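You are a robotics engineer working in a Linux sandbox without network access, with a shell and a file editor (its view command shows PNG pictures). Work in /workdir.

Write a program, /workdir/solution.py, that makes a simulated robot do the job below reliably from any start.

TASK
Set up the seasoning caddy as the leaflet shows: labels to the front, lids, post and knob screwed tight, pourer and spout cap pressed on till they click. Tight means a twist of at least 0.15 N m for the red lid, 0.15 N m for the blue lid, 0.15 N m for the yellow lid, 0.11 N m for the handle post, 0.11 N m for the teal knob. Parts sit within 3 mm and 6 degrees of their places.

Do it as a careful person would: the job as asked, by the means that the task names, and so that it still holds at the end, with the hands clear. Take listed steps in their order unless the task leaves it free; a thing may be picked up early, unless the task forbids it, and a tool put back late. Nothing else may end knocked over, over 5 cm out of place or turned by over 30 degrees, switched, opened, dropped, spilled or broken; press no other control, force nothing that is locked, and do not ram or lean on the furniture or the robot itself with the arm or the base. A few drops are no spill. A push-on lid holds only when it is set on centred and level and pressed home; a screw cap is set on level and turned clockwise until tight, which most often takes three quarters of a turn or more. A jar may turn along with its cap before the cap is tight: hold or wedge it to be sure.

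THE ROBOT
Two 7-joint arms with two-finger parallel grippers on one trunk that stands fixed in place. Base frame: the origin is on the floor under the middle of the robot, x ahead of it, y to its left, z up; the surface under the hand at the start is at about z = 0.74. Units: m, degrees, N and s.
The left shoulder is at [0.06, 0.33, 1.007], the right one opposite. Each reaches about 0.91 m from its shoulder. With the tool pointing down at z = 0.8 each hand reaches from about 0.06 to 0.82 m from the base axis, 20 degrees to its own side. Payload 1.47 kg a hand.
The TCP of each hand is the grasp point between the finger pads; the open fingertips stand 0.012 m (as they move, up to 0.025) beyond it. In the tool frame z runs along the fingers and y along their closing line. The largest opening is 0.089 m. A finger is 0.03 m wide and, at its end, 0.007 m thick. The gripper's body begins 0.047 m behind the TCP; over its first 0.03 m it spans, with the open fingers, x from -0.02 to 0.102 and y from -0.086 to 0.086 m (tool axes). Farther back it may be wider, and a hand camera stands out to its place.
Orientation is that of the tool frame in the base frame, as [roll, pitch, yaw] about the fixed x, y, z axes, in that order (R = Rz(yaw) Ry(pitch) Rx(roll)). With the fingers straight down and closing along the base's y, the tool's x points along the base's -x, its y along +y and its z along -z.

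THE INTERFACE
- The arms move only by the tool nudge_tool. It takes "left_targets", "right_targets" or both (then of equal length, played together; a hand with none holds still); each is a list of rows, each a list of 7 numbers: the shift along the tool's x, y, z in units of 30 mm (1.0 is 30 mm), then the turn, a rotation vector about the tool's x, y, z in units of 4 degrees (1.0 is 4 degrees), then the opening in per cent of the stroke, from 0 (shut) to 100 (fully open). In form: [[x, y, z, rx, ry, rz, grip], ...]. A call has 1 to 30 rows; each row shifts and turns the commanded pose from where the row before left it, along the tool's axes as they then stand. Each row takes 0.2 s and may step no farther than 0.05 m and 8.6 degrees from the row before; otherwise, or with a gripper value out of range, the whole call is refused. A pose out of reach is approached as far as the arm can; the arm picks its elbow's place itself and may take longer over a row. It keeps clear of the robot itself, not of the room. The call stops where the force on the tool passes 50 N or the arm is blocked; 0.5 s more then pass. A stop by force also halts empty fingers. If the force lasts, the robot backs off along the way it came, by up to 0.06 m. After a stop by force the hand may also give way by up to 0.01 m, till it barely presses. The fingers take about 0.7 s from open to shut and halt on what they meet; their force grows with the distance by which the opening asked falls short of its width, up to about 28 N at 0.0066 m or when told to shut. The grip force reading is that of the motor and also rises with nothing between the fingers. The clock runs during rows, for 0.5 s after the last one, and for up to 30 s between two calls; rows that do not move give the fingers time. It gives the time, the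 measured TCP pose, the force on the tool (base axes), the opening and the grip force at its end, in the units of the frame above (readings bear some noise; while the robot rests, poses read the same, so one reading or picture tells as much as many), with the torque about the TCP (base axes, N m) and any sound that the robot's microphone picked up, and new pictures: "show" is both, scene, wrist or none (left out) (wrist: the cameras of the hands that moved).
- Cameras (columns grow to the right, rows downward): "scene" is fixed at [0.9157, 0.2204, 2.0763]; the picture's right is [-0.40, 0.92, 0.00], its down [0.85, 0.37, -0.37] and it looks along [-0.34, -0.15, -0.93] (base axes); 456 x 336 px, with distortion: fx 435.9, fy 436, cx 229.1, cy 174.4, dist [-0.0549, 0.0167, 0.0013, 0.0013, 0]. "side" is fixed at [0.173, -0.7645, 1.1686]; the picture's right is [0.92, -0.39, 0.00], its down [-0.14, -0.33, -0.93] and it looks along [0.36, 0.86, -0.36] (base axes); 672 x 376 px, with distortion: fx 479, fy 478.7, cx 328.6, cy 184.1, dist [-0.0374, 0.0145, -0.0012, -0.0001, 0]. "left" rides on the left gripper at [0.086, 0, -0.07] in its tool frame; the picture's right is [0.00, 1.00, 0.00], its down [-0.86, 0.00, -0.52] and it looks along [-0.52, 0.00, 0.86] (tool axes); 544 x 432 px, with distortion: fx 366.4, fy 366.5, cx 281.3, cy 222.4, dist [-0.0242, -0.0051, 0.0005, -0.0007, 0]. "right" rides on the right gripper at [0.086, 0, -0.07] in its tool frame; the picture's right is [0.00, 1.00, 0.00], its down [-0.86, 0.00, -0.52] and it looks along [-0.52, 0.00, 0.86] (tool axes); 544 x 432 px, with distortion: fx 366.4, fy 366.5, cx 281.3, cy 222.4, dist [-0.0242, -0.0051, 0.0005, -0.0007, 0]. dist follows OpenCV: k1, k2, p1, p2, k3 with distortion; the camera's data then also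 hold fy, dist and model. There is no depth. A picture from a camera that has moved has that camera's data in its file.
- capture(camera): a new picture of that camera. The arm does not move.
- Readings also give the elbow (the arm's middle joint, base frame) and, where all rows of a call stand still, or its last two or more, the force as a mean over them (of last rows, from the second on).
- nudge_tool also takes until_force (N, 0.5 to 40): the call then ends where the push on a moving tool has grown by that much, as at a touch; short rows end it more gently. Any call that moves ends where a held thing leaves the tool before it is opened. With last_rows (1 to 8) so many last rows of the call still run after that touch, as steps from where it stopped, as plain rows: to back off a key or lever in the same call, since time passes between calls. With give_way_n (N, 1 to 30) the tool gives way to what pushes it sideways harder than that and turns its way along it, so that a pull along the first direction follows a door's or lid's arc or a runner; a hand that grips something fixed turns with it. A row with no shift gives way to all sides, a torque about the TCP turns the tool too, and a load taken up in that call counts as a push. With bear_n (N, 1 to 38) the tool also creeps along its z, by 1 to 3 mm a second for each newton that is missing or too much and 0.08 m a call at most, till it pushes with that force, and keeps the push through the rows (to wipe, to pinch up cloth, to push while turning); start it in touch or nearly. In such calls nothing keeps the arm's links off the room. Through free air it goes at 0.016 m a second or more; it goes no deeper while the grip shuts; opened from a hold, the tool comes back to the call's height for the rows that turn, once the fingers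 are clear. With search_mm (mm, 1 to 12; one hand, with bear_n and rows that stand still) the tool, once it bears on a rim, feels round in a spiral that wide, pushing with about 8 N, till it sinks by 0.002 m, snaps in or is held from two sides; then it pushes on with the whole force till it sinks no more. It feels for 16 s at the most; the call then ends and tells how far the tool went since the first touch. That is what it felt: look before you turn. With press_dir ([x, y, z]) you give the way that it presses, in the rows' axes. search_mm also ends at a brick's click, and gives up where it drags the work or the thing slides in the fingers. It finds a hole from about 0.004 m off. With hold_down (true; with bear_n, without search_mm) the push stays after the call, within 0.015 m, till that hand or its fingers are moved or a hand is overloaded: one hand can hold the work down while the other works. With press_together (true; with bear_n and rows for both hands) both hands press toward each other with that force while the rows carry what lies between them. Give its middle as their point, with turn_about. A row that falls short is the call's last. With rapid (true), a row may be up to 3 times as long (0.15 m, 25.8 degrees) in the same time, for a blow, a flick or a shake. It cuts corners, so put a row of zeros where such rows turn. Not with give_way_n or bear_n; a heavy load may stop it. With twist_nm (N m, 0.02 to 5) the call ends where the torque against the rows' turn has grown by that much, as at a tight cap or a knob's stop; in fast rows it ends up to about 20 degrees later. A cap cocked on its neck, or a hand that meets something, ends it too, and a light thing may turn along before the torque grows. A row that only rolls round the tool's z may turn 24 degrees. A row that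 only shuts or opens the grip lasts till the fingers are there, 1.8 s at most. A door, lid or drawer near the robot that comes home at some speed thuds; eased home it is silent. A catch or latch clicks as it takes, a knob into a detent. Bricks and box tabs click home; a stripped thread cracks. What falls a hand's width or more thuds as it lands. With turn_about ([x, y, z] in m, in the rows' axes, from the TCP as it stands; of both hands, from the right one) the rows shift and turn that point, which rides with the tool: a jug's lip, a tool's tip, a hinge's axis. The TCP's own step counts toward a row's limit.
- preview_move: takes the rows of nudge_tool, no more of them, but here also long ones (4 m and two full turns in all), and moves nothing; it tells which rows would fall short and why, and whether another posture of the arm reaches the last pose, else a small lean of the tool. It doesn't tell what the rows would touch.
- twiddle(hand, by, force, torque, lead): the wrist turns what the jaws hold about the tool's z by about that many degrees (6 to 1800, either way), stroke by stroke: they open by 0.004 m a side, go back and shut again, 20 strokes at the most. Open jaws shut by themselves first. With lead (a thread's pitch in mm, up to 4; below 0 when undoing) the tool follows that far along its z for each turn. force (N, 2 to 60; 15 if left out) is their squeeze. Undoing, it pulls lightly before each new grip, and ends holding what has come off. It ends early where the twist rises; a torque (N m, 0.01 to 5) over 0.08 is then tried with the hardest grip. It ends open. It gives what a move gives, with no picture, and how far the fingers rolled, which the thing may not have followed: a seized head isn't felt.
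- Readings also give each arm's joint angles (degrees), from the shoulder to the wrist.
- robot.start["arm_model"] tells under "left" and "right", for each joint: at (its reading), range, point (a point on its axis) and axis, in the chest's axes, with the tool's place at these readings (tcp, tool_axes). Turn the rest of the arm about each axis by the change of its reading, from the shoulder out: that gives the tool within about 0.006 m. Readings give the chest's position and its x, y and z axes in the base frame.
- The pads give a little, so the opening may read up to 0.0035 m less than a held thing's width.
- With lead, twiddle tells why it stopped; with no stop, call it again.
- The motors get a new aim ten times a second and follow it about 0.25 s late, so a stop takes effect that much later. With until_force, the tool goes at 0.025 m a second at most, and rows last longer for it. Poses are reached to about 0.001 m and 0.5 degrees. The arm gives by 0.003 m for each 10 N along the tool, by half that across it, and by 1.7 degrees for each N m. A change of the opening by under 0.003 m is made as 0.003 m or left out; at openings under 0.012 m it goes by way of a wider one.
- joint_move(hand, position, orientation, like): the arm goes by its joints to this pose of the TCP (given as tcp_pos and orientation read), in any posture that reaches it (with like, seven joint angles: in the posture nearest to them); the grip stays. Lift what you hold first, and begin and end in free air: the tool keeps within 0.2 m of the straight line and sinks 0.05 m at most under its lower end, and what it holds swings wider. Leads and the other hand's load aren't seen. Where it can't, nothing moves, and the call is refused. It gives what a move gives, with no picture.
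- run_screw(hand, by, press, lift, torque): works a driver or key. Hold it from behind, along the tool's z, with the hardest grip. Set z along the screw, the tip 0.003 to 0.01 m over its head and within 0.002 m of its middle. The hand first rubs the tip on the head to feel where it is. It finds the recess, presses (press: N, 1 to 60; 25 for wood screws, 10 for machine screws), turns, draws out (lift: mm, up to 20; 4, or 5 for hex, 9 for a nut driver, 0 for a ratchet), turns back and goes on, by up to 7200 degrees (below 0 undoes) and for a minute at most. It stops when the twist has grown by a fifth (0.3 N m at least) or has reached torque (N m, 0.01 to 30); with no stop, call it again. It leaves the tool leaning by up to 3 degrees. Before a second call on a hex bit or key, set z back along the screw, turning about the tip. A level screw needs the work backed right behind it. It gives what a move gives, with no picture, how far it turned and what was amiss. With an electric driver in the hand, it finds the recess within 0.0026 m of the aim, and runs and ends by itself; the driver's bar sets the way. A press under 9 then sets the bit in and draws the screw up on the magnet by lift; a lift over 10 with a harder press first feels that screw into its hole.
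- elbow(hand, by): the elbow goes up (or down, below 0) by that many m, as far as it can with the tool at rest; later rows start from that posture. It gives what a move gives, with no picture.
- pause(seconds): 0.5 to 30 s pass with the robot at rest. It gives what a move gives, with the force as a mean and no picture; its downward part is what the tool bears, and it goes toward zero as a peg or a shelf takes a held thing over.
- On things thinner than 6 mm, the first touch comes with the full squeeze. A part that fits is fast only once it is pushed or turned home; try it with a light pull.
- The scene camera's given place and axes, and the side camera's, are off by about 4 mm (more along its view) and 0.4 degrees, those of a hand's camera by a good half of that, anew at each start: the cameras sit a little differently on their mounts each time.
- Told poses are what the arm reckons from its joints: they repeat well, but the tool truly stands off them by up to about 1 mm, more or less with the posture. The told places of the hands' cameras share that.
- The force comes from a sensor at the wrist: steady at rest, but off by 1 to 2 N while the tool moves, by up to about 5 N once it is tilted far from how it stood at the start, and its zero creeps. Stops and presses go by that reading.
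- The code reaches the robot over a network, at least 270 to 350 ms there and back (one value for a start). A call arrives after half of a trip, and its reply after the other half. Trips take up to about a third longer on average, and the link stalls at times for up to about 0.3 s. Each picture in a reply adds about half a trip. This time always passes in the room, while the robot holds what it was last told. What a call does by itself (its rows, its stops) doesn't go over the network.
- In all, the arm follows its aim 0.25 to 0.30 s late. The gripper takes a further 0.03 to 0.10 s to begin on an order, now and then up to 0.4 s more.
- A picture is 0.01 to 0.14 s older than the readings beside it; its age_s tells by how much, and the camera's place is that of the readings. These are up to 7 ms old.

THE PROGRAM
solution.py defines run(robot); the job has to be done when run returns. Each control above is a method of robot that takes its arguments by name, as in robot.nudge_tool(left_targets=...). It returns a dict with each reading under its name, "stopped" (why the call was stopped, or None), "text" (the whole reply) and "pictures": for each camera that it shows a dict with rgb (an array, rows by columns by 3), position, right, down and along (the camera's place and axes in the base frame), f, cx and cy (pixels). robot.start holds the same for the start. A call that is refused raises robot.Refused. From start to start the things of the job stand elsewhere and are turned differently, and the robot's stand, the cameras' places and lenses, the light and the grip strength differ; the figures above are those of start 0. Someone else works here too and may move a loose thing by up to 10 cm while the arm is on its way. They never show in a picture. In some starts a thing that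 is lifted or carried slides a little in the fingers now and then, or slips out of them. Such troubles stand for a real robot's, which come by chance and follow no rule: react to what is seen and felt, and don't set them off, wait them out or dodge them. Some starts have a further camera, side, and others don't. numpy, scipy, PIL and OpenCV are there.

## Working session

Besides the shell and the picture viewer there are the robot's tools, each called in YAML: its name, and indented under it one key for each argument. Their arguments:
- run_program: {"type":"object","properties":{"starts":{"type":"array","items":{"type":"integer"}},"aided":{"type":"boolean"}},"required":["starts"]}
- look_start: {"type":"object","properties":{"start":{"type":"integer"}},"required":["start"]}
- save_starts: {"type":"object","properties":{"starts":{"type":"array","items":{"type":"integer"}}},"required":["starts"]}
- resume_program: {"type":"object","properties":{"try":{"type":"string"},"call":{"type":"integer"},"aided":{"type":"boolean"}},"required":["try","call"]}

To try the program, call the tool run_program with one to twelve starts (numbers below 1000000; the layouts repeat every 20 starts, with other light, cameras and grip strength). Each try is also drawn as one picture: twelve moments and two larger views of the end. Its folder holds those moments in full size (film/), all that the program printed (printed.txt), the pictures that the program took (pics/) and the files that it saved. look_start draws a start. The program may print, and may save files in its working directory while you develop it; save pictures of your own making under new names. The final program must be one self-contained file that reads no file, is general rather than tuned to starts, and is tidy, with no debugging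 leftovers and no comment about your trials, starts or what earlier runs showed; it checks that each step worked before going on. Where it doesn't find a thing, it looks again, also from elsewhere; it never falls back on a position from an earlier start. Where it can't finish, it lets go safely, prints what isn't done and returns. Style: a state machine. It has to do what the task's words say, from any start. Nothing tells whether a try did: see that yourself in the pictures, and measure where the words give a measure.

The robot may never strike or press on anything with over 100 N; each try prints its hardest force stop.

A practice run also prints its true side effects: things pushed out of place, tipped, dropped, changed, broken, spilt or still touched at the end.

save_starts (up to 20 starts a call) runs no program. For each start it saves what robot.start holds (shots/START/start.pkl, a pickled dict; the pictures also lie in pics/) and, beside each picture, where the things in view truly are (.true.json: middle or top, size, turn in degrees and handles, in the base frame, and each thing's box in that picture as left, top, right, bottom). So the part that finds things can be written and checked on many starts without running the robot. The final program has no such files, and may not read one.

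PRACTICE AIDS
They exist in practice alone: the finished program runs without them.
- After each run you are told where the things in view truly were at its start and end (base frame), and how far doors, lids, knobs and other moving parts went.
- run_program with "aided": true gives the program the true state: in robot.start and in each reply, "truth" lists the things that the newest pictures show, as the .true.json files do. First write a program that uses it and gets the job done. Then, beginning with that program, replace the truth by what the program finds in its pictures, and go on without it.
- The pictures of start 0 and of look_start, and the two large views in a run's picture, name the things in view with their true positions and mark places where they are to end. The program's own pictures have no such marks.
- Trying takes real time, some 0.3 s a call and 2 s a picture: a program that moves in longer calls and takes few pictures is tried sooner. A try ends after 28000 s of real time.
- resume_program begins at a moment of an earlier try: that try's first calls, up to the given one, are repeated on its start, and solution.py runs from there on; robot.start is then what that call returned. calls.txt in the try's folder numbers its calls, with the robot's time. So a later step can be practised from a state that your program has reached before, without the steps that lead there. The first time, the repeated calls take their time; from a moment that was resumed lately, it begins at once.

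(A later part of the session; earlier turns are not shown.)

run_program:
  starts: [2,11,12,14,18]
  aided: true

```text
start 2: the program ran to its end; ended at 82 s after 37 calls; force stops 0; side effects: none; picture: runs/019_start2/film.png
truly, at the start (base frame, m): bamboo caddy base middle [0.656, -0.044, 0.769], turned -91.0 degrees; garlic shaker middle [0.616, 0.2, 0.783], turned -138.0 degrees; sifter top middle [0.554, -0.01, 0.748], turned 88.0 degrees; salt shaker middle [0.518, 0.298, 0.783], turned -62.0 degrees; sifter top middle [0.352, -0.038, 0.748], turned -75.0 degrees; pepper shaker middle [0.445, 0.385, 0.783], turned 156.0 degrees; sifter top middle [0.542, 0.121, 0.748], turned 5.0 degrees; oyster sauce cruet middle [0.735, 0.331, 0.796], turned 48.0 degrees; teal spice spoon middle [0.481, -0.313, 0.802], turned -95.0 degrees; red lid middle [0.412, -0.04, 0.752], turned -90.0 degrees; blue lid middle [0.486, 0.005, 0.752], turned -118.0 degrees; yellow lid middle [0.466, 0.125, 0.752], turned -65.0 degrees; green pourer middle [0.517, -0.151, 0.759], turned 160.0 degrees; black spout cap middle [0.548, -0.069, 0.749], turned 10.0 degrees; handle post middle [0.626, -0.277, 0.811], turned -75.0 degrees; teal knob middle [0.45, -0.23, 0.757], turned -79.0 degrees
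truly, at the end (base frame, m): bamboo caddy base middle [0.656, -0.044, 0.769], turned -91.0 degrees; garlic shaker middle [0.616, 0.2, 0.783], turned -138.0 degrees; sifter top middle [0.554, -0.01, 0.748], turned 88.0 degrees; salt shaker middle [0.518, 0.298, 0.783], turned -62.0 degrees; sifter top middle [0.352, -0.038, 0.748], turned -75.0 degrees; pepper shaker middle [0.445, 0.385, 0.783], turned 156.0 degrees; sifter top middle [0.542, 0.121, 0.748], turned 5.0 degrees; oyster sauce cruet middle [0.735, 0.331, 0.796], turned 48.0 degrees; teal spice spoon middle [0.481, -0.313, 0.802], turned -95.0 degrees; red lid middle [0.412, -0.04, 0.752], turned -90.0 degrees; blue lid middle [0.486, 0.005, 0.752], turned -118.0 degrees; yellow lid middle [0.466, 0.125, 0.752], turned -65.0 degrees; green pourer middle [0.517, -0.151, 0.759], turned 160.0 degrees; black spout cap middle [0.548, -0.069, 0.749], turned 10.0 degrees; handle post middle [0.626, -0.277, 0.811], turned -75.0 degrees; teal knob middle [0.45, -0.23, 0.757], turned -79.0 degrees
2 edge 0.489 hand y 0.5012 arm y 0.4447 stopped in row 11 (left hand): the force on the tool changed [-0.1 -0.6  0. ] [0.0, 0.0, 0.0]

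start 11: the program ran to its end; ended at 76 s after 37 calls; force stops 0; side effects: none; picture: runs/019_start11/film.png
truly, at the start (base frame, m): bamboo caddy base middle [0.499, 0.016, 0.769], turned -104.0 degrees; garlic shaker middle [0.475, 0.398, 0.783], turned -143.0 degrees; sifter top middle [0.259, 0.422, 0.748], turned -11.0 degrees; salt shaker middle [0.398, 0.239, 0.783], turned -14.0 degrees; sifter top middle [0.227, 0.108, 0.748], turned 106.0 degrees; pepper shaker middle [0.292, 0.321, 0.783], turned 42.0 degrees; sifter top middle [0.472, 0.265, 0.748], turned -163.0 degrees; oyster sauce cruet middle [0.33, 0.436, 0.796], turned -83.0 degrees; teal spice spoon middle [0.365, -0.342, 0.802], turned -74.0 degrees; red lid middle [0.294, -0.005, 0.752], turned -116.0 degrees; blue lid middle [0.31, 0.069, 0.752], turned -93.0 degrees; yellow lid middle [0.307, 0.155, 0.752], turned 73.0 degrees; green pourer middle [0.345, -0.112, 0.759], turned -163.0 degrees; black spout cap middle [0.256, -0.086, 0.749], turned 83.0 degrees; handle post middle [0.556, -0.201, 0.811], turned -77.0 degrees; teal knob middle [0.466, -0.22, 0.757], turned 82.0 degrees
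truly, at the end (base frame, m): bamboo caddy base middle [0.499, 0.016, 0.769], turned -104.0 degrees; garlic shaker middle [0.475, 0.398, 0.783], turned -143.0 degrees; sifter top middle [0.259, 0.422, 0.748], turned -11.0 degrees; salt shaker middle [0.398, 0.239, 0.783], turned -14.0 degrees; sifter top middle [0.227, 0.108, 0.748], turned 106.0 degrees; pepper shaker middle [0.292, 0.321, 0.783], turned 42.0 degrees; sifter top middle [0.472, 0.265, 0.748], turned -163.0 degrees; oyster sauce cruet middle [0.33, 0.436, 0.796], turned -83.0 degrees; teal spice spoon middle [0.365, -0.342, 0.802], turned -74.0 degrees; red lid middle [0.294, -0.005, 0.752], turned -116.0 degrees; blue lid middle [0.31, 0.069, 0.752], turned -93.0 degrees; yellow lid middle [0.307, 0.155, 0.752], turned 73.0 degrees; green pourer middle [0.345, -0.112, 0.759], turned -163.0 degrees; black spout cap middle [0.256, -0.086, 0.749], turned 83.0 degrees; handle post middle [0.556, -0.201, 0.811], turned -77.0 degrees; teal knob middle [0.466, -0.22, 0.757], turned 82.0 degrees
11 edge 0.537 hand y 0.5509 arm y 0.4935 stopped in row 11 (left hand): the force on the tool changed [ 0.3 -0.8  0.1] [0.0, 0.03, 0.0]

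start 12: the program ran to its end; ended at 82 s after 36 calls; force stops 0; side effects: none; picture: runs/019_start12/film.png
truly, at the start (base frame, m): bamboo caddy base middle [0.52, 0.032, 0.769], turned -82.0 degrees; garlic shaker middle [0.441, 0.509, 0.783], turned -111.0 degrees; sifter top middle [0.327, 0.494, 0.748], turned 82.0 degrees; salt shaker middle [0.391, 0.381, 0.783], turned 20.0 degrees; sifter top middle [0.277, -0.219, 0.748], turned 178.0 degrees; pepper shaker middle [0.567, 0.317, 0.783], turned -160.0 degrees; sifter top middle [0.468, 0.3, 0.748], turned 75.0 degrees; oyster sauce cruet middle [0.496, 0.43, 0.796], turned 101.0 degrees; teal spice spoon middle [0.412, -0.276, 0.802], turned -85.0 degrees; red lid middle [0.402, -0.012, 0.752], turned -98.0 degrees; blue lid middle [0.305, 0.027, 0.752], turned 61.0 degrees; yellow lid middle [0.379, 0.122, 0.752], turned -92.0 degrees; green pourer middle [0.389, -0.079, 0.759], turned -75.0 degrees; black spout cap middle [0.338, -0.12, 0.749], turned -72.0 degrees; handle post middle [0.581, -0.22, 0.811], turned -99.0 degrees; teal knob middle [0.375, -0.18, 0.757], turned -71.0 degrees
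truly, at the end (base frame, m): bamboo caddy base middle [0.52, 0.032, 0.769], turned -82.0 degrees; garlic shaker middle [0.441, 0.509, 0.783], turned -111.0 degrees; sifter top middle [0.327, 0.494, 0.748], turned 82.0 degrees; salt shaker middle [0.391, 0.381, 0.783], turned 20.0 degrees; sifter top middle [0.277, -0.219, 0.748], turned 178.0 degrees; pepper shaker middle [0.567, 0.317, 0.783], turned -160.0 degrees; sifter top middle [0.468, 0.3, 0.748], turned 75.0 degrees; oyster sauce cruet middle [0.496, 0.43, 0.796], turned 101.0 degrees; teal spice spoon middle [0.412, -0.276, 0.802], turned -85.0 degrees; red lid middle [0.402, -0.012, 0.752], turned -98.0 degrees; blue lid middle [0.305, 0.027, 0.752], turned 61.0 degrees; yellow lid middle [0.379, 0.122, 0.752], turned -92.0 degrees; green pourer middle [0.389, -0.079, 0.759], turned -75.0 degrees; black spout cap middle [0.338, -0.12, 0.749], turned -72.0 degrees; handle post middle [0.581, -0.22, 0.811], turned -99.0 degrees; teal knob middle [0.375, -0.18, 0.757], turned -71.0 degrees
12 edge 0.537 hand y 0.5514 arm y 0.4949 stopped in row 12 (left hand): the force on the tool changed [-0.3 -0.6  0.1] [0.0, -0.03, -0.01]

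start 14: the program ran to its end; ended at 78 s after 36 calls; force stops 0; side effects: none; picture: runs/019_start14/film.png
truly, at the start (base frame, m): bamboo caddy base middle [0.491, 0.021, 0.769], turned -103.0 degrees; garlic shaker middle [0.275, 0.491, 0.783], turned 47.0 degrees; sifter top middle [0.433, 0.229, 0.748], turned 109.0 degrees; salt shaker middle [0.45, 0.356, 0.783], turned -20.0 degrees; sifter top middle [0.318, -0.017, 0.748], turned -149.0 degrees; pepper shaker middle [0.358, 0.286, 0.783], turned -104.0 degrees; sifter top middle [0.332, 0.132, 0.748], turned 48.0 degrees; oyster sauce cruet middle [0.27, 0.298, 0.796], turned -155.0 degrees; teal spice spoon middle [0.374, -0.307, 0.802], turned -73.0 degrees; red lid middle [0.343, 0.057, 0.752], turned 99.0 degrees; blue lid middle [0.248, 0.04, 0.752], turned -72.0 degrees; yellow lid middle [0.264, 0.206, 0.752], turned -79.0 degrees; green pourer middle [0.352, -0.09, 0.759], turned -94.0 degrees; black spout cap middle [0.244, -0.082, 0.749], turned 145.0 degrees; handle post middle [0.521, -0.229, 0.811], turned -91.0 degrees; teal knob middle [0.333, -0.156, 0.757], turned -91.0 degrees
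truly, at the end (base frame, m): bamboo caddy base middle [0.491, 0.021, 0.769], turned -103.0 degrees; garlic shaker middle [0.275, 0.491, 0.783], turned 47.0 degrees; sifter top middle [0.433, 0.229, 0.748], turned 109.0 degrees; salt shaker middle [0.45, 0.356, 0.783], turned -20.0 degrees; sifter top middle [0.318, -0.017, 0.748], turned -149.0 degrees; pepper shaker middle [0.358, 0.286, 0.783], turned -104.0 degrees; sifter top middle [0.332, 0.132, 0.748], turned 48.0 degrees; oyster sauce cruet middle [0.27, 0.298, 0.796], turned -155.0 degrees; teal spice spoon middle [0.374, -0.307, 0.802], turned -73.0 degrees; red lid middle [0.343, 0.057, 0.752], turned 99.0 degrees; blue lid middle [0.248, 0.04, 0.752], turned -72.0 degrees; yellow lid middle [0.264, 0.206, 0.752], turned -79.0 degrees; green pourer middle [0.352, -0.09, 0.759], turned -94.0 degrees; black spout cap middle [0.244, -0.082, 0.749], turned 145.0 degrees; handle post middle [0.521, -0.229, 0.811], turned -91.0 degrees; teal knob middle [0.333, -0.156, 0.757], turned -91.0 degrees
14 edge 0.537 hand y 0.5502 arm y 0.4937 stopped in row 11 (left hand): the force on the tool changed [-0.5 -0.8 -0.2] [0.02, -0.05, -0.04]

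start 18: the program ran to its end; ended at 77 s after 37 calls; force stops 0; side effects: none; picture: runs/019_start18/film.png
truly, at the start (base frame, m): bamboo caddy base middle [0.586, 0.172, 0.769], turned -71.0 degrees; garlic shaker middle [0.427, 0.31, 0.783], turned 74.0 degrees; sifter top middle [0.459, -0.23, 0.748], turned 67.0 degrees; salt shaker middle [0.438, 0.494, 0.783], turned -3.0 degrees; sifter top middle [0.44, 0.079, 0.748], turned 52.0 degrees; pepper shaker middle [0.476, 0.417, 0.783], turned 177.0 degrees; sifter top middle [0.537, -0.167, 0.748], turned -27.0 degrees; oyster sauce cruet middle [0.68, 0.441, 0.796], turned 52.0 degrees; teal spice spoon middle [0.363, -0.25, 0.802], turned -98.0 degrees; red lid middle [0.343, 0.026, 0.752], turned -77.0 degrees; blue lid middle [0.377, 0.136, 0.752], turned -93.0 degrees; yellow lid middle [0.385, 0.21, 0.752], turned 151.0 degrees; green pourer middle [0.452, -0.048, 0.759], turned 12.0 degrees; black spout cap middle [0.39, -0.1, 0.749], turned 178.0 degrees; handle post middle [0.613, -0.063, 0.811], turned -91.0 degrees; teal knob middle [0.533, -0.046, 0.757], turned 154.0 degrees
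truly, at the end (base frame, m): bamboo caddy base middle [0.586, 0.172, 0.769], turned -71.0 degrees; garlic shaker middle [0.427, 0.31, 0.783], turned 74.0 degrees; sifter top middle [0.459, -0.23, 0.748], turned 67.0 degrees; salt shaker middle [0.438, 0.494, 0.783], turned -3.0 degrees; sifter top middle [0.44, 0.079, 0.748], turned 52.0 degrees; pepper shaker middle [0.476, 0.417, 0.783], turned 177.0 degrees; sifter top middle [0.537, -0.167, 0.748], turned -27.0 degrees; oyster sauce cruet middle [0.68, 0.441, 0.796], turned 52.0 degrees; teal spice spoon middle [0.363, -0.25, 0.802], turned -98.0 degrees; red lid middle [0.343, 0.026, 0.752], turned -77.0 degrees; blue lid middle [0.377, 0.136, 0.752], turned -93.0 degrees; yellow lid middle [0.385, 0.21, 0.752], turned 151.0 degrees; green pourer middle [0.452, -0.048, 0.759], turned 12.0 degrees; black spout cap middle [0.39, -0.1, 0.749], turned 178.0 degrees; handle post middle [0.613, -0.063, 0.811], turned -91.0 degrees; teal knob middle [0.533, -0.046, 0.757], turned 154.0 degrees
18 edge 0.587 hand y 0.6006 arm y 0.5392 stopped in row 12 (left hand): the force on the tool changed [-0.2 -0.9  0.2] [-0.03, 0.07, 0.05]
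```

```bash
cd /workdir && ls -la . dev && wc -l dev/p*_*.py
```

```text
.:
total 408
drwxr-xr-x  8 agent agent   4096 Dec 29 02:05 .
drwxr-xr-x 22 root  root    4096 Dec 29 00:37 ..
drwxr-xr-x  2 agent agent   4096 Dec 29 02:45 data
drwxr-xr-x  2 agent agent   4096 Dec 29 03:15 dev
drwxr-xr-x  2 agent agent   4096 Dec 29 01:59 pics
drwxr-xr-x 41 agent agent   4096 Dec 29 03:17 runs
drwxr-xr-x 22 agent agent   4096 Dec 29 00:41 shots
-rw-r--r--  1 agent agent 370002 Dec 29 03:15 solution.py
drwxr-xr-x  3 agent agent   4096 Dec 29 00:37 start0
-rw-r--r--  1 agent agent    738 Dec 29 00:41 tab.py

dev:
total 160
drwxr-xr-x 2 agent agent  4096 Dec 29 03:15 .
drwxr-xr-x 8 agent agent  4096 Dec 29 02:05 ..
-rw-r--r-- 1 agent agent  2112 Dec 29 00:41 base0.py
-rw-r--r-- 1 agent agent  1120 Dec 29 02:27 cands.py
-rw-r--r-- 1 agent agent   625 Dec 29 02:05 data.py
-rw-r--r-- 1 agent agent  3794 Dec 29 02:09 dims.py
-rw-r--r-- 1 agent agent  3531 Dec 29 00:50 ex.py
-rw-r--r-- 1 agent agent  1445 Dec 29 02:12 fingers.py
-rw-r--r-- 1 agent agent  1488 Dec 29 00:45 geo.py
-rw-r--r-- 1 agent agent  1287 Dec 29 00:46 kin0.py
-rw-r--r-- 1 agent agent  1982 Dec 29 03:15 lib.py
-rw-r--r-- 1 agent agent   390 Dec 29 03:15 mkdata.py
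-rw-r--r-- 1 agent agent   678 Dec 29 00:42 mont.py
-rw-r--r-- 1 agent agent  6913 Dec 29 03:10 p1_kin.py
-rw-r--r-- 1 agent agent  8188 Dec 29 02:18 p2_shapes.py
-rw-r--r-- 1 agent agent  4017 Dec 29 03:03 p3_kinds.py
-rw-r--r-- 1 agent agent 16691 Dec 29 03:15 p4_vision.py
-rw-r--r-- 1 agent agent 10001 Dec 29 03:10 p5_scene.py
-rw-r--r-- 1 agent agent 13380 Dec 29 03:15 p6_plan.py
-rw-r--r-- 1 agent agent  4557 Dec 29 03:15 p7_body.py
-rw-r--r-- 1 agent agent  1275 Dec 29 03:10 p8_steps.py
-rw-r--r-- 1 agent agent   671 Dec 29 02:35 show.py
-rw-r--r-- 1 agent agent  2006 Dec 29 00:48 sph.py
-rw-r--r-- 1 agent agent  2135 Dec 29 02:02 survey0.py
-rw-r--r-- 1 agent agent  1710 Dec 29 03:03 tfind.py
-rw-r--r-- 1 agent agent  1601 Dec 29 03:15 tplan.py
-rw-r--r-- 1 agent agent   215 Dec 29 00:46 truth.py
-rw-r--r-- 1 agent agent  2044 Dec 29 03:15 x1.py
  158 dev/p1_kin.py
  174 dev/p2_shapes.py
   70 dev/p3_kinds.py
  310 dev/p4_vision.py
  174 dev/p5_scene.py
  233 dev/p6_plan.py
  101 dev/p7_body.py
   23 dev/p8_steps.py
 1243 total
```

```bash
cd /workdir && cat dev/p1_kin.py dev/p2_shapes.py dev/p3_kinds.py
```

```text
"""Sets up the seasoning caddy as its leaflet shows."""
import collections
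import functools
import itertools
import math

import cv2
import numpy as np
from scipy import ndimage
from scipy.spatial.transform import Rotation

UP = np.array([0.0, 0.0, 1.0])
HANDS = ("left", "right")


def unit(v):
    v = np.asarray(v, float)
    return v / np.maximum(np.linalg.norm(v, axis=-1, keepdims=True), 1e-12)


def dot(a, b):
    return np.sum(a * b, axis=-1)


def wrap(degrees, period=360.0):
    return (degrees + period / 2) % period - period / 2


def heading(degrees):
    a = np.radians(degrees)
    return np.stack([np.cos(a), np.sin(a), 0 * a], -1)


def turn(axis, degrees):
    """Rotation matrices about unit axes."""
    vec = np.asarray(axis, float) * np.radians(np.asarray(degrees, float))[..., None]
    return Rotation.from_rotvec(vec.reshape(-1, 3)).as_matrix().reshape(vec.shape[:-1] + (3, 3))


def rotvec(R):
    return Rotation.from_matrix(R).as_rotvec()


def angle_about(axis, a, b):
    return np.degrees(np.arctan2(dot(np.cross(a, b), axis), dot(a, b)))


def pointing_down(yaw, pitch=0.0, roll=0.0):
    """Tool axes with the camera toward `yaw`; pitch leans the hand back from the camera, roll sideways."""
    return turn(UP, yaw) @ turn([0, 1, 0], -np.asarray(pitch)) @ turn([1, 0, 0], 180.0 + np.asarray(roll))


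class Arm:
    """Kinematics of one arm, from the model that the robot tells."""

    SQUARE = np.array([0.0, 0.0, 0.0, 90.0, 0.0, 90.0, 0.0])
    # Link, place from the shoulder in the square posture, radius.
    BALLS = np.array([
        (2, 0, -.07, 0, .055), (2, 0, -.07, .11, .055), (2, 0, 0, .13, .055), (3, 0, 0, .21, .05),
        (3, .0525, 0, .293, .052), (4, .0525, .07, .293, .048), (4, .13, .07, .37, .048),
        (4, .13, 0, .37, .048), (4, .21, 0, .37, .046), (5, .27, .03, .37, .035), (5, .33, .07, .37, .03),
        (5, .395, .065, .37, .043), (6, .395, 0, .37, .045), (6, .471, 0, .39, .043), (6, .471, 0, .33, .04)])

    def __init__(self, start, hand):
        model = start["arm_model"][hand]
        chest, origin = np.array(start["chest axes"]).T, np.array(start["chest position"])
        self.limits = np.array(model["range"], float)
        self.at = np.array(model["at"], float)
        self.points = np.array(model["point"]) @ chest.T + origin
        self.axes = unit(np.array(model["axis"]) @ chest.T)
        self.tcp = chest @ model["tcp"] + origin
        self.tool = Rotation.from_matrix(chest @ np.array(model["tool_axes"]).T).as_matrix()
        self.tcp, self.tool, self.points, self.axes = (a[0] for a in self.forward(self.SQUARE[None]))
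        self.at = self.SQUARE
        self.shoulder = self.points[0]

    def links(self, q):
        """How each link has moved from the reference posture: rotations and shifts."""
        steps = turn(self.axes, q - self.at)
        R, t = np.broadcast_to(np.eye(3), (len(q), 3, 3)), np.zeros((len(q), 3))
        Rs, ts = [], []
        for i in range(7):
            t = t + np.einsum("nij,nj->ni", R, self.points[i] - steps[:, i] @ self.points[i])
            R = R @ steps[:, i]
            Rs.append(R)
            ts.append(t)
        return np.stack(Rs, 1), np.stack(ts, 1)

    def forward(self, q):
        R, t = self.links(q)
        return (R[:, 6] @ self.tcp + t[:, 6], R[:, 6] @ self.tool,
                np.einsum("nkij,kj->nki", R, self.points) + t, np.einsum("nkij,kj->nki", R, self.axes))

    def tool_at(self, q):
        p, R = self.forward(q[None])[:2]
        return pose(p[0], R[0])

    def balls(self, q):
        R, t = self.links(q)
        link = self.BALLS[:, 0].astype(int) - 1
        return np.einsum("nkij,kj->nki", R[:, link], self.shoulder + self.BALLS[:, 1:4]) + t[:, link]

    def postures(self, p, R):
        """The elbow-up joint angles that give a tool pose, and how far each leans from upright."""
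        upper, fore = self.points[3] - self.shoulder, self.points[4] - self.points[3]
        flange = self.tcp - self.points[4]
        l1, l2 = np.linalg.norm(upper), np.linalg.norm(fore)
        a = R[:, 2]
        spin = np.radians(np.arange(0.0, 360.0, 3.0))[:, None]
        e = np.tile(np.cos(spin) * R[:, 0] + np.sin(spin) * R[:, 1], (2, 1))
        branch = np.repeat([1.0, -1.0], len(spin))
        d = p + flange[2] * a - flange[0] * e - self.shoulder
        far = np.linalg.norm(d, axis=1)
        d = unit(d)
        at_wrist = np.arccos(np.clip((l2 ** 2 + far ** 2 - l1 ** 2) / (2 * l2 * far), -1, 1))
        at_shoulder = np.arccos(np.clip((l1 ** 2 + far ** 2 - l2 ** 2) / (2 * l1 * far), -1, 1))
        ratio = np.cos(at_wrist + math.atan2(fore[2], fore[0])) / np.hypot(dot(e, d), d @ a)
        theta = (np.arctan2(d @ a, dot(e, d)) + branch * np.arccos(np.clip(ratio, -1, 1)))[:, None]
        forearm = np.cos(theta) * e + np.sin(theta) * a
        side = unit(np.cross(d, forearm))
        above = np.cross(d, side)
        rise = (at_shoulder + math.atan2(upper[0], upper[2]))[:, None]
        arm = np.cos(rise) * d + np.sin(rise) * above
        wrist = np.cross(e, a)
        lean = angle_about(d, unit(UP - d * d[:, 2:]), above)
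        keep = (np.abs(ratio) < 1) & (far < l1 + l2 - 0.004) & (np.abs(lean) < 75)
        signs = np.sign(dot(self.axes, np.array([UP, [0, 1, 0], UP, [0, 1, 0], [1, 0, 0], [0, 1, 0], UP])))
        out = []
        for way in (1.0, -1.0):
            hinge = way * unit(np.cross(UP, arm))
            q = np.stack([angle_about(UP, np.array([0, 1.0, 0]), hinge), angle_about(hinge, UP, arm),
                          angle_about(arm, hinge, side), angle_about(side, arm, forearm) - 90,
                          angle_about(forearm, side, wrist), angle_about(wrist, forearm, e),
                          angle_about(-a, e * np.sign(self.tool[0, 0]), R[:, 0])], 1)
            out.append(wrap(self.SQUARE + q * signs))
        q, lean, keep = np.vstack(out), np.tile(lean, 2), np.tile(keep, 2)
        keep &= self.room(q).min(axis=1) > 2
        return q[keep], lean[keep]

    def room(self, q):
        """Degrees left to each joint's nearer limit."""
        return np.minimum(q - self.limits[:, 0], self.limits[:, 1] - q)

    def follow(self, q, poses):
        """The joint angles on the way through tool poses, the joints moving as little as they can."""
        q, way = np.array(q, float), []
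        for T in poses:
            for _ in range(6):
                at, axes_now, points, axes = (v[0] for v in self.forward(q[None]))
                miss = np.r_[T[:3, 3] - at, 0.3 * rotvec(T[:3, :3] @ axes_now.T)]
                if np.linalg.norm(miss) < 3e-4:
                    break
                J = np.vstack([np.cross(axes, at - points).T, 0.3 * axes.T])
                q = q + np.degrees(J.T @ np.linalg.solve(J @ J.T + 2e-5 * np.eye(6), miss))
            if np.linalg.norm(miss) > 1e-3:
                return None
            way.append(q)
        return np.array(way)


EDGE_SPACING = 0.0025
FAINT = 0.06


def pose(p=(0, 0, 0), R=np.eye(3)):
    T = np.eye(4)
    T[:3, :3], T[:3, 3] = R, p
    return T


def standing(p, yaw):
    return pose(p, turn(UP, yaw))


def raised(T, by):
    return pose(T[:3, 3] + by * UP, T[:3, :3])


def yaw_of(T):
    return math.degrees(math.atan2(T[1, 0], T[0, 0]))


def tilt_of(T):
    return math.degrees(math.acos(np.clip(T[2, 2], -1, 1)))


def outward(T, points):
    return points @ T[:3, :3].T + T[:3, 3]


def inward(T, points):
    return (points - T[:3, 3]) @ T[:3, :3]


class Prism:
    """A rectangle with rounded corners, drawn out along z. Sizes are given in mm."""

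    def __init__(self, foot, top, half, corner=None, at=(0, 0), colour=None, edges="", facing_front=False):
        half_x, half_y = np.broadcast_to(half, 2)
        self.half = np.array([half_x, half_y, (top - foot) / 2]) / 1000
        self.corner = (min(half_x, half_y) if corner is None else corner) / 1000
        self.frame = pose(R=turn([1, 0, 0], 90.0 * facing_front)) @ pose(np.array([*at, (foot + top) / 2]) / 1000)
        self.colour, self.edges = colour, edges
        self.solid = top > foot
        self.ring, self.normals = self.rim(max(12, int(self.girth() / EDGE_SPACING)))

    def rim(self, count):
        """Evenly spread points round the section, with their outward normals."""
        angle = np.arange(0.0, 360.0, 3.0) + 1.5
        normals = heading(angle)
        line = np.sign(normals) * (self.half - self.corner) + self.corner * normals
        line, normals = np.vstack([line, line[:1]]), np.vstack([normals, normals[:1]])
        way = np.r_[0, np.cumsum(np.linalg.norm(np.diff(line, axis=0), axis=1) + 1e-9)]
        where = (np.arange(count) + 0.5) * way[-1] / count
        points, normals = (np.stack([np.interp(where, way, c) for c in a.T], 1) for a in (line, normals))
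        return points, unit(normals)

    def girth(self):
        return 4 * (self.half[0] + self.half[1] - 2 * self.corner) + 2 * math.pi * self.corner

    def wire(self):
        """Points on both rims and on four lines between them."""
        spacing = 0.006
        rim = self.rim(max(8, int(self.girth() / spacing)))[0]
        diagonal = heading(np.arange(45.0, 360.0, 90.0))
        corners = np.sign(diagonal) * (self.half - self.corner) + self.corner * diagonal
        heights = np.linspace(-1, 1, 2 + int(2 * self.half[2] / spacing)) * self.half[2]
        points = [rim + z * UP for z in heights[[0, -1]]] + [corners + z * UP for z in heights]
        return outward(self.frame, np.vstack(points))

    def edge_points(self, eye):
        """Points and directions of the edges that face an eye: top rim, bottom rim and side outlines."""
        eye, height = inward(self.frame, eye), self.half[2]
        facing = (dot(eye - self.ring, self.normals) > 0) & self.solid
        points, tangents = [np.zeros((0, 3))], [np.zeros((0, 3))]
        for name, sign in (("t", 1), ("b", -1)):
            if name in self.edges:
                shown = facing | (sign * eye[2] > height)
                points.append(self.ring[shown] + sign * height * UP)
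                tangents.append(np.cross(UP, self.normals[shown]))
        if "s" in self.edges and facing.any():
            bearing = angle_about(UP, -eye * [1, 1, 0], self.ring - eye * [1, 1, 0])
            heights = np.arange(EDGE_SPACING / 2 - height, height, EDGE_SPACING)[:, None] * UP
            points += [self.ring[side] + heights for side in (bearing.argmin(), bearing.argmax())]
            tangents += [np.tile(UP, (2 * len(heights), 1))]
        return outward(self.frame, np.vstack(points)), np.vstack(tangents) @ self.frame[:3, :3].T

    def skin(self):
        """Points on the top and the side, away from their edges, with their normals."""
        inset = min(0.0022, self.half[0] / 2)
        rim, normals = self.rim(int(np.clip(self.girth() / 0.007, 8, 60)))
        points = [(rim - inset * normals) * size + self.half[2] * UP for size in (1, 0.6)]
        facing = [np.tile(UP, (len(rim) * len(points), 1))]
        for z in np.arange(0.004 - self.half[2], self.half[2] - 0.002, 0.009):
            points.append(rim + z * UP)
            facing.append(normals)
        return outward(self.frame, np.vstack(points)), np.vstack(facing) @ self.frame[:3, :3].T

    def distance(self, points):
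        q = np.abs(inward(self.frame, points)) - self.half
        x, y, z = q[..., 0] + self.corner, q[..., 1] + self.corner, q[..., 2]
        side = np.hypot(np.maximum(x, 0), np.maximum(y, 0)) + np.minimum(np.maximum(x, y), 0) - self.corner
        return np.hypot(np.maximum(side, 0), np.maximum(z, 0)) + np.minimum(np.maximum(side, z), 0)

    def hides(self, eye, points, grown):
        """Whether the prism, grown by a margin, stands between the eye and each point."""
        eye, half = inward(self.frame, eye), np.maximum(self.half + grown, 1e-5)
        ray = inward(self.frame, points) - eye + 1e-12
        low, high = (-half - eye) / ray, (half - eye) / ray
        enter, leave = np.minimum(low, high).max(axis=1), np.maximum(low, high).min(axis=1)
        radius = np.hypot(*(self.half[:2] - self.corner)) + self.corner + grown
        a, b = dot(ray[:, :2], ray[:, :2]), ray[:, :2] @ eye[:2]
        root = np.sqrt(np.maximum(b * b - a * (eye[:2] @ eye[:2] - radius ** 2), 0))
        return np.maximum(np.maximum(enter, (-b - root) / a), 0) < np.minimum(np.minimum(leave, (root - b) / a), 1)


class Shape:
    """A rigid body made of prisms; flat ones are only marks on it."""

    def __init__(self, *prisms, in_sight=None):
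        self.prisms = prisms
        self.solids = [prism for prism in prisms if prism.solid]
        self.in_sight = self.solids[:in_sight]
        self.wire = np.vstack([prism.wire for prism in self.solids])
        self.low, self.high = self.wire.min(axis=0), self.wire.max(axis=0)
        self.middle = (self.low + self.high) / 2
        self.radius = np.linalg.norm(self.wire - self.middle, axis=1).max()

    def paint(self):
        """For each coloured prism, the points of its surface that no later prism covers, and their normals."""
        parts = []
        for i, prism in enumerate(self.prisms):
            if prism.colour:
                points, normals = prism.skin()
                bare = np.all([np.ones(len(points))] + [p.distance(points) > 0.001 for p in self.prisms[i + 1:]], 0)
                parts.append((prism, points[bare], normals[bare]))
        return parts

    def distance(self, points):
        return np.min([prism.distance(points) for prism in self.solids], axis=0)

    def nearest(self, points, within):
        close = points[((points > self.low - within) & (points < self.high + within)).all(axis=1)]
        return min(within, self.distance(close).min()) if len(close) else within

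    def gap(self, T, other, other_T, within):
        """The distance between two placed shapes, or `within` if it is larger."""
        apart = np.linalg.norm(outward(T, self.middle) - outward(other_T, other.middle))
        if apart > self.radius + other.radius + within:
            return within
        relative = np.linalg.solve(T, other_T)
        return min(self.nearest(outward(relative, other.wire), within),
                   other.nearest(inward(relative, self.wire), within))


@functools.lru_cache(maxsize=None)
def gripper_shape(millimetres):
    half = millimetres / 2
    tip = 55 * math.cos(math.asin((half - 9) / 55)) - 29.9
    fingers = [Prism(foot, top, (width, out / 2), 0, (0, side * (half + out / 2)))
               for foot, top, width, out in ((tip - 12, tip, 16, 7.5), (tip - 40, tip - 12, 16, 14),
                                             (tip - 56, tip - 38, 16, 26), (-85, tip - 56, 12, 44))
               for side in (1, -1)]
    return Shape(*fingers, Prism(-90, -43, (30, 53), 10), Prism(-180, -90, (38, 53), 25), Prism(-250, -180, 42),
                 Prism(-120, -78, (15, 22), 0, (-45, 0)), Prism(-104, -60, (24, 18), 0, (90, 0)),
                 Prism(-128, -90, (25, 15), 0, (55, 0)), in_sight=6)


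def gripper(opening):
    return gripper_shape(round(opening * 1000))


TABLE = 0.74
POCKETS = {"garlic": (-125, "red"), "salt": (-55, "blue"), "pepper": (55, "yellow"), "cruet": (125, "green")}
# Redness and blueness against the table, and the range of brightness against it, all on a log scale.
COLOURS = {"table": (0.0, 0.0, -0.2, 0.15), "red": (0.85, 0.08, -1.4, -0.2), "blue": (-0.28, 0.48, -1.35, -0.2),
           "yellow": (0.16, -0.75, -1.15, 0.05), "green": (-0.45, -0.25, -1.35, -0.3),
           "teal": (-0.75, 0.12, -1.3, 0.05), "wood": (0.19, -0.29, -1.1, 0.0), "black": (-0.02, 0.11, -3.0, -0.8),
           "white": (-0.045, 0.11, -0.4, 0.5), "glass": (-0.08, 0.09, -0.4, 0.35), "tan": (0.06, -0.08, -0.75, 0.0),
           "garlic": (0.065, -0.125, -0.7, 0.2), "salt": (-0.04, 0.1, -0.5, 0.45),
           "pepper": (-0.02, 0.04, -1.1, -0.3), "sauce": (0.09, 0.02, -1.2, -0.45)}
# What each shaker's contents look like through its mouth, on the same scales.
CONTENTS = {"garlic": (0.04, -0.06, -0.39), "salt": (-0.06, 0.13, -0.18), "pepper": (-0.04, 0.08, -0.65)}


def shaker(contents):
    return Shape(Prism(0, 67, 22.8, 3, colour=contents, edges="bst"), Prism(67, 85.5, 17.9, edges="st"),
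                 Prism(85.5, 85.5, 18.7, colour="glass"), Prism(85.2, 85.2, 14.9, edges="t"),
                 Prism(85.6, 85.6, 11, colour=contents))


def lid(colour):
    return Shape(Prism(0, 22.5, 21.9, colour=colour, edges="bst"))


SHAPES = {
    "caddy": Shape(Prism(0, 29.4, (159.8, 54.8), 2, colour="wood", edges="t"), Prism(30, 44, 4, at=(0, 20)),
                   Prism(30, 57.4, 11, at=(0, -34), edges="t"),
                   *(mark for x, colour in POCKETS.values() for mark in (
                       Prism(29.2, 29.2, 24, 0, (x, 0), edges="t"), Prism(30, 30, (25, 11), 0, (x, -41), colour, "t"),
                       Prism(30, 30, (22, 6.4), 0, (x, -41), edges="t")))),
    "garlic": shaker("garlic"), "salt": shaker("salt"), "pepper": shaker("pepper"),
    "cruet": Shape(Prism(0, 79, 22.7, 3, colour="sauce", edges="bs"), Prism(79, 94, 15, colour="sauce"),
                   Prism(94, 111.5, 12, colour="tan", edges="st"), Prism(111.7, 111.7, 8.9, edges="t")),
    "post": Shape(Prism(0, 129.8, 12.45, colour="wood", edges="bst"), Prism(130, 142, 4, edges="s")),
    "spoon": Shape(Prism(0, 87, 4.5, colour="teal", edges="s"),
                   Prism(-1, 5.7, 13.6, at=(0, 100), colour="teal", edges="t", facing_front=True)),
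    "knob": Shape(Prism(0, 16, 12.9, colour="teal", edges="bs"), Prism(16.5, 30, 20.4, colour="teal", edges="bs"),
                  Prism(30, 34, 17.8, colour="teal", edges="t")),
    "pourer": Shape(Prism(0, 16.5, 15.9, colour="green", edges="bst"), Prism(16.5, 38, 4, edges="s")),
    "red lid": lid("red"), "blue lid": lid("blue"), "yellow lid": lid("yellow"),
    "sifter": Shape(Prism(0, 7.5, 14), Prism(7.5, 16.3, 17.1, colour="white", edges="bst")),
    "cap": Shape(Prism(0, 21, 8.8, colour="black", edges="bst")),
}
# The turn about its own axis after which a thing's shape is the same again; the others are round.
PERIODS = {"caddy": 360, "spoon": 360, **dict.fromkeys(POCKETS, 90)}


def resting(kind, lean=0.0):
    """A kind's pose on the table, upright or leaning over by that many degrees."""
    shape, R = SHAPES[kind], turn([0, 1, 0], lean)
    in_block = 0.005 * (kind == "spoon" and lean == 0)
    return pose([*-(R @ shape.middle)[:2], TABLE + in_block - (shape.wire @ R[2]).min()], R)


class Thing:
    def __init__(self, kind, T):
        self.kind, self.shape, self.pose = kind, SHAPES[kind], T
        self.mounted = False
        # For each side of a bottle: how clearly a label's bars showed on it, and how squarely it was seen.
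        self.bars, self.sights = np.zeros(4), np.zeros(4)
        self.label_hue = np.zeros(2)

    @property
    def middle(self):
        return outward(self.pose, self.shape.middle)

    def overlaps(self, other):
        return self.shape.gap(self.pose, other.shape, other.pose, 0.005) < -0.003 or np.linalg.norm(
            self.middle - other.middle) < 0.015
```

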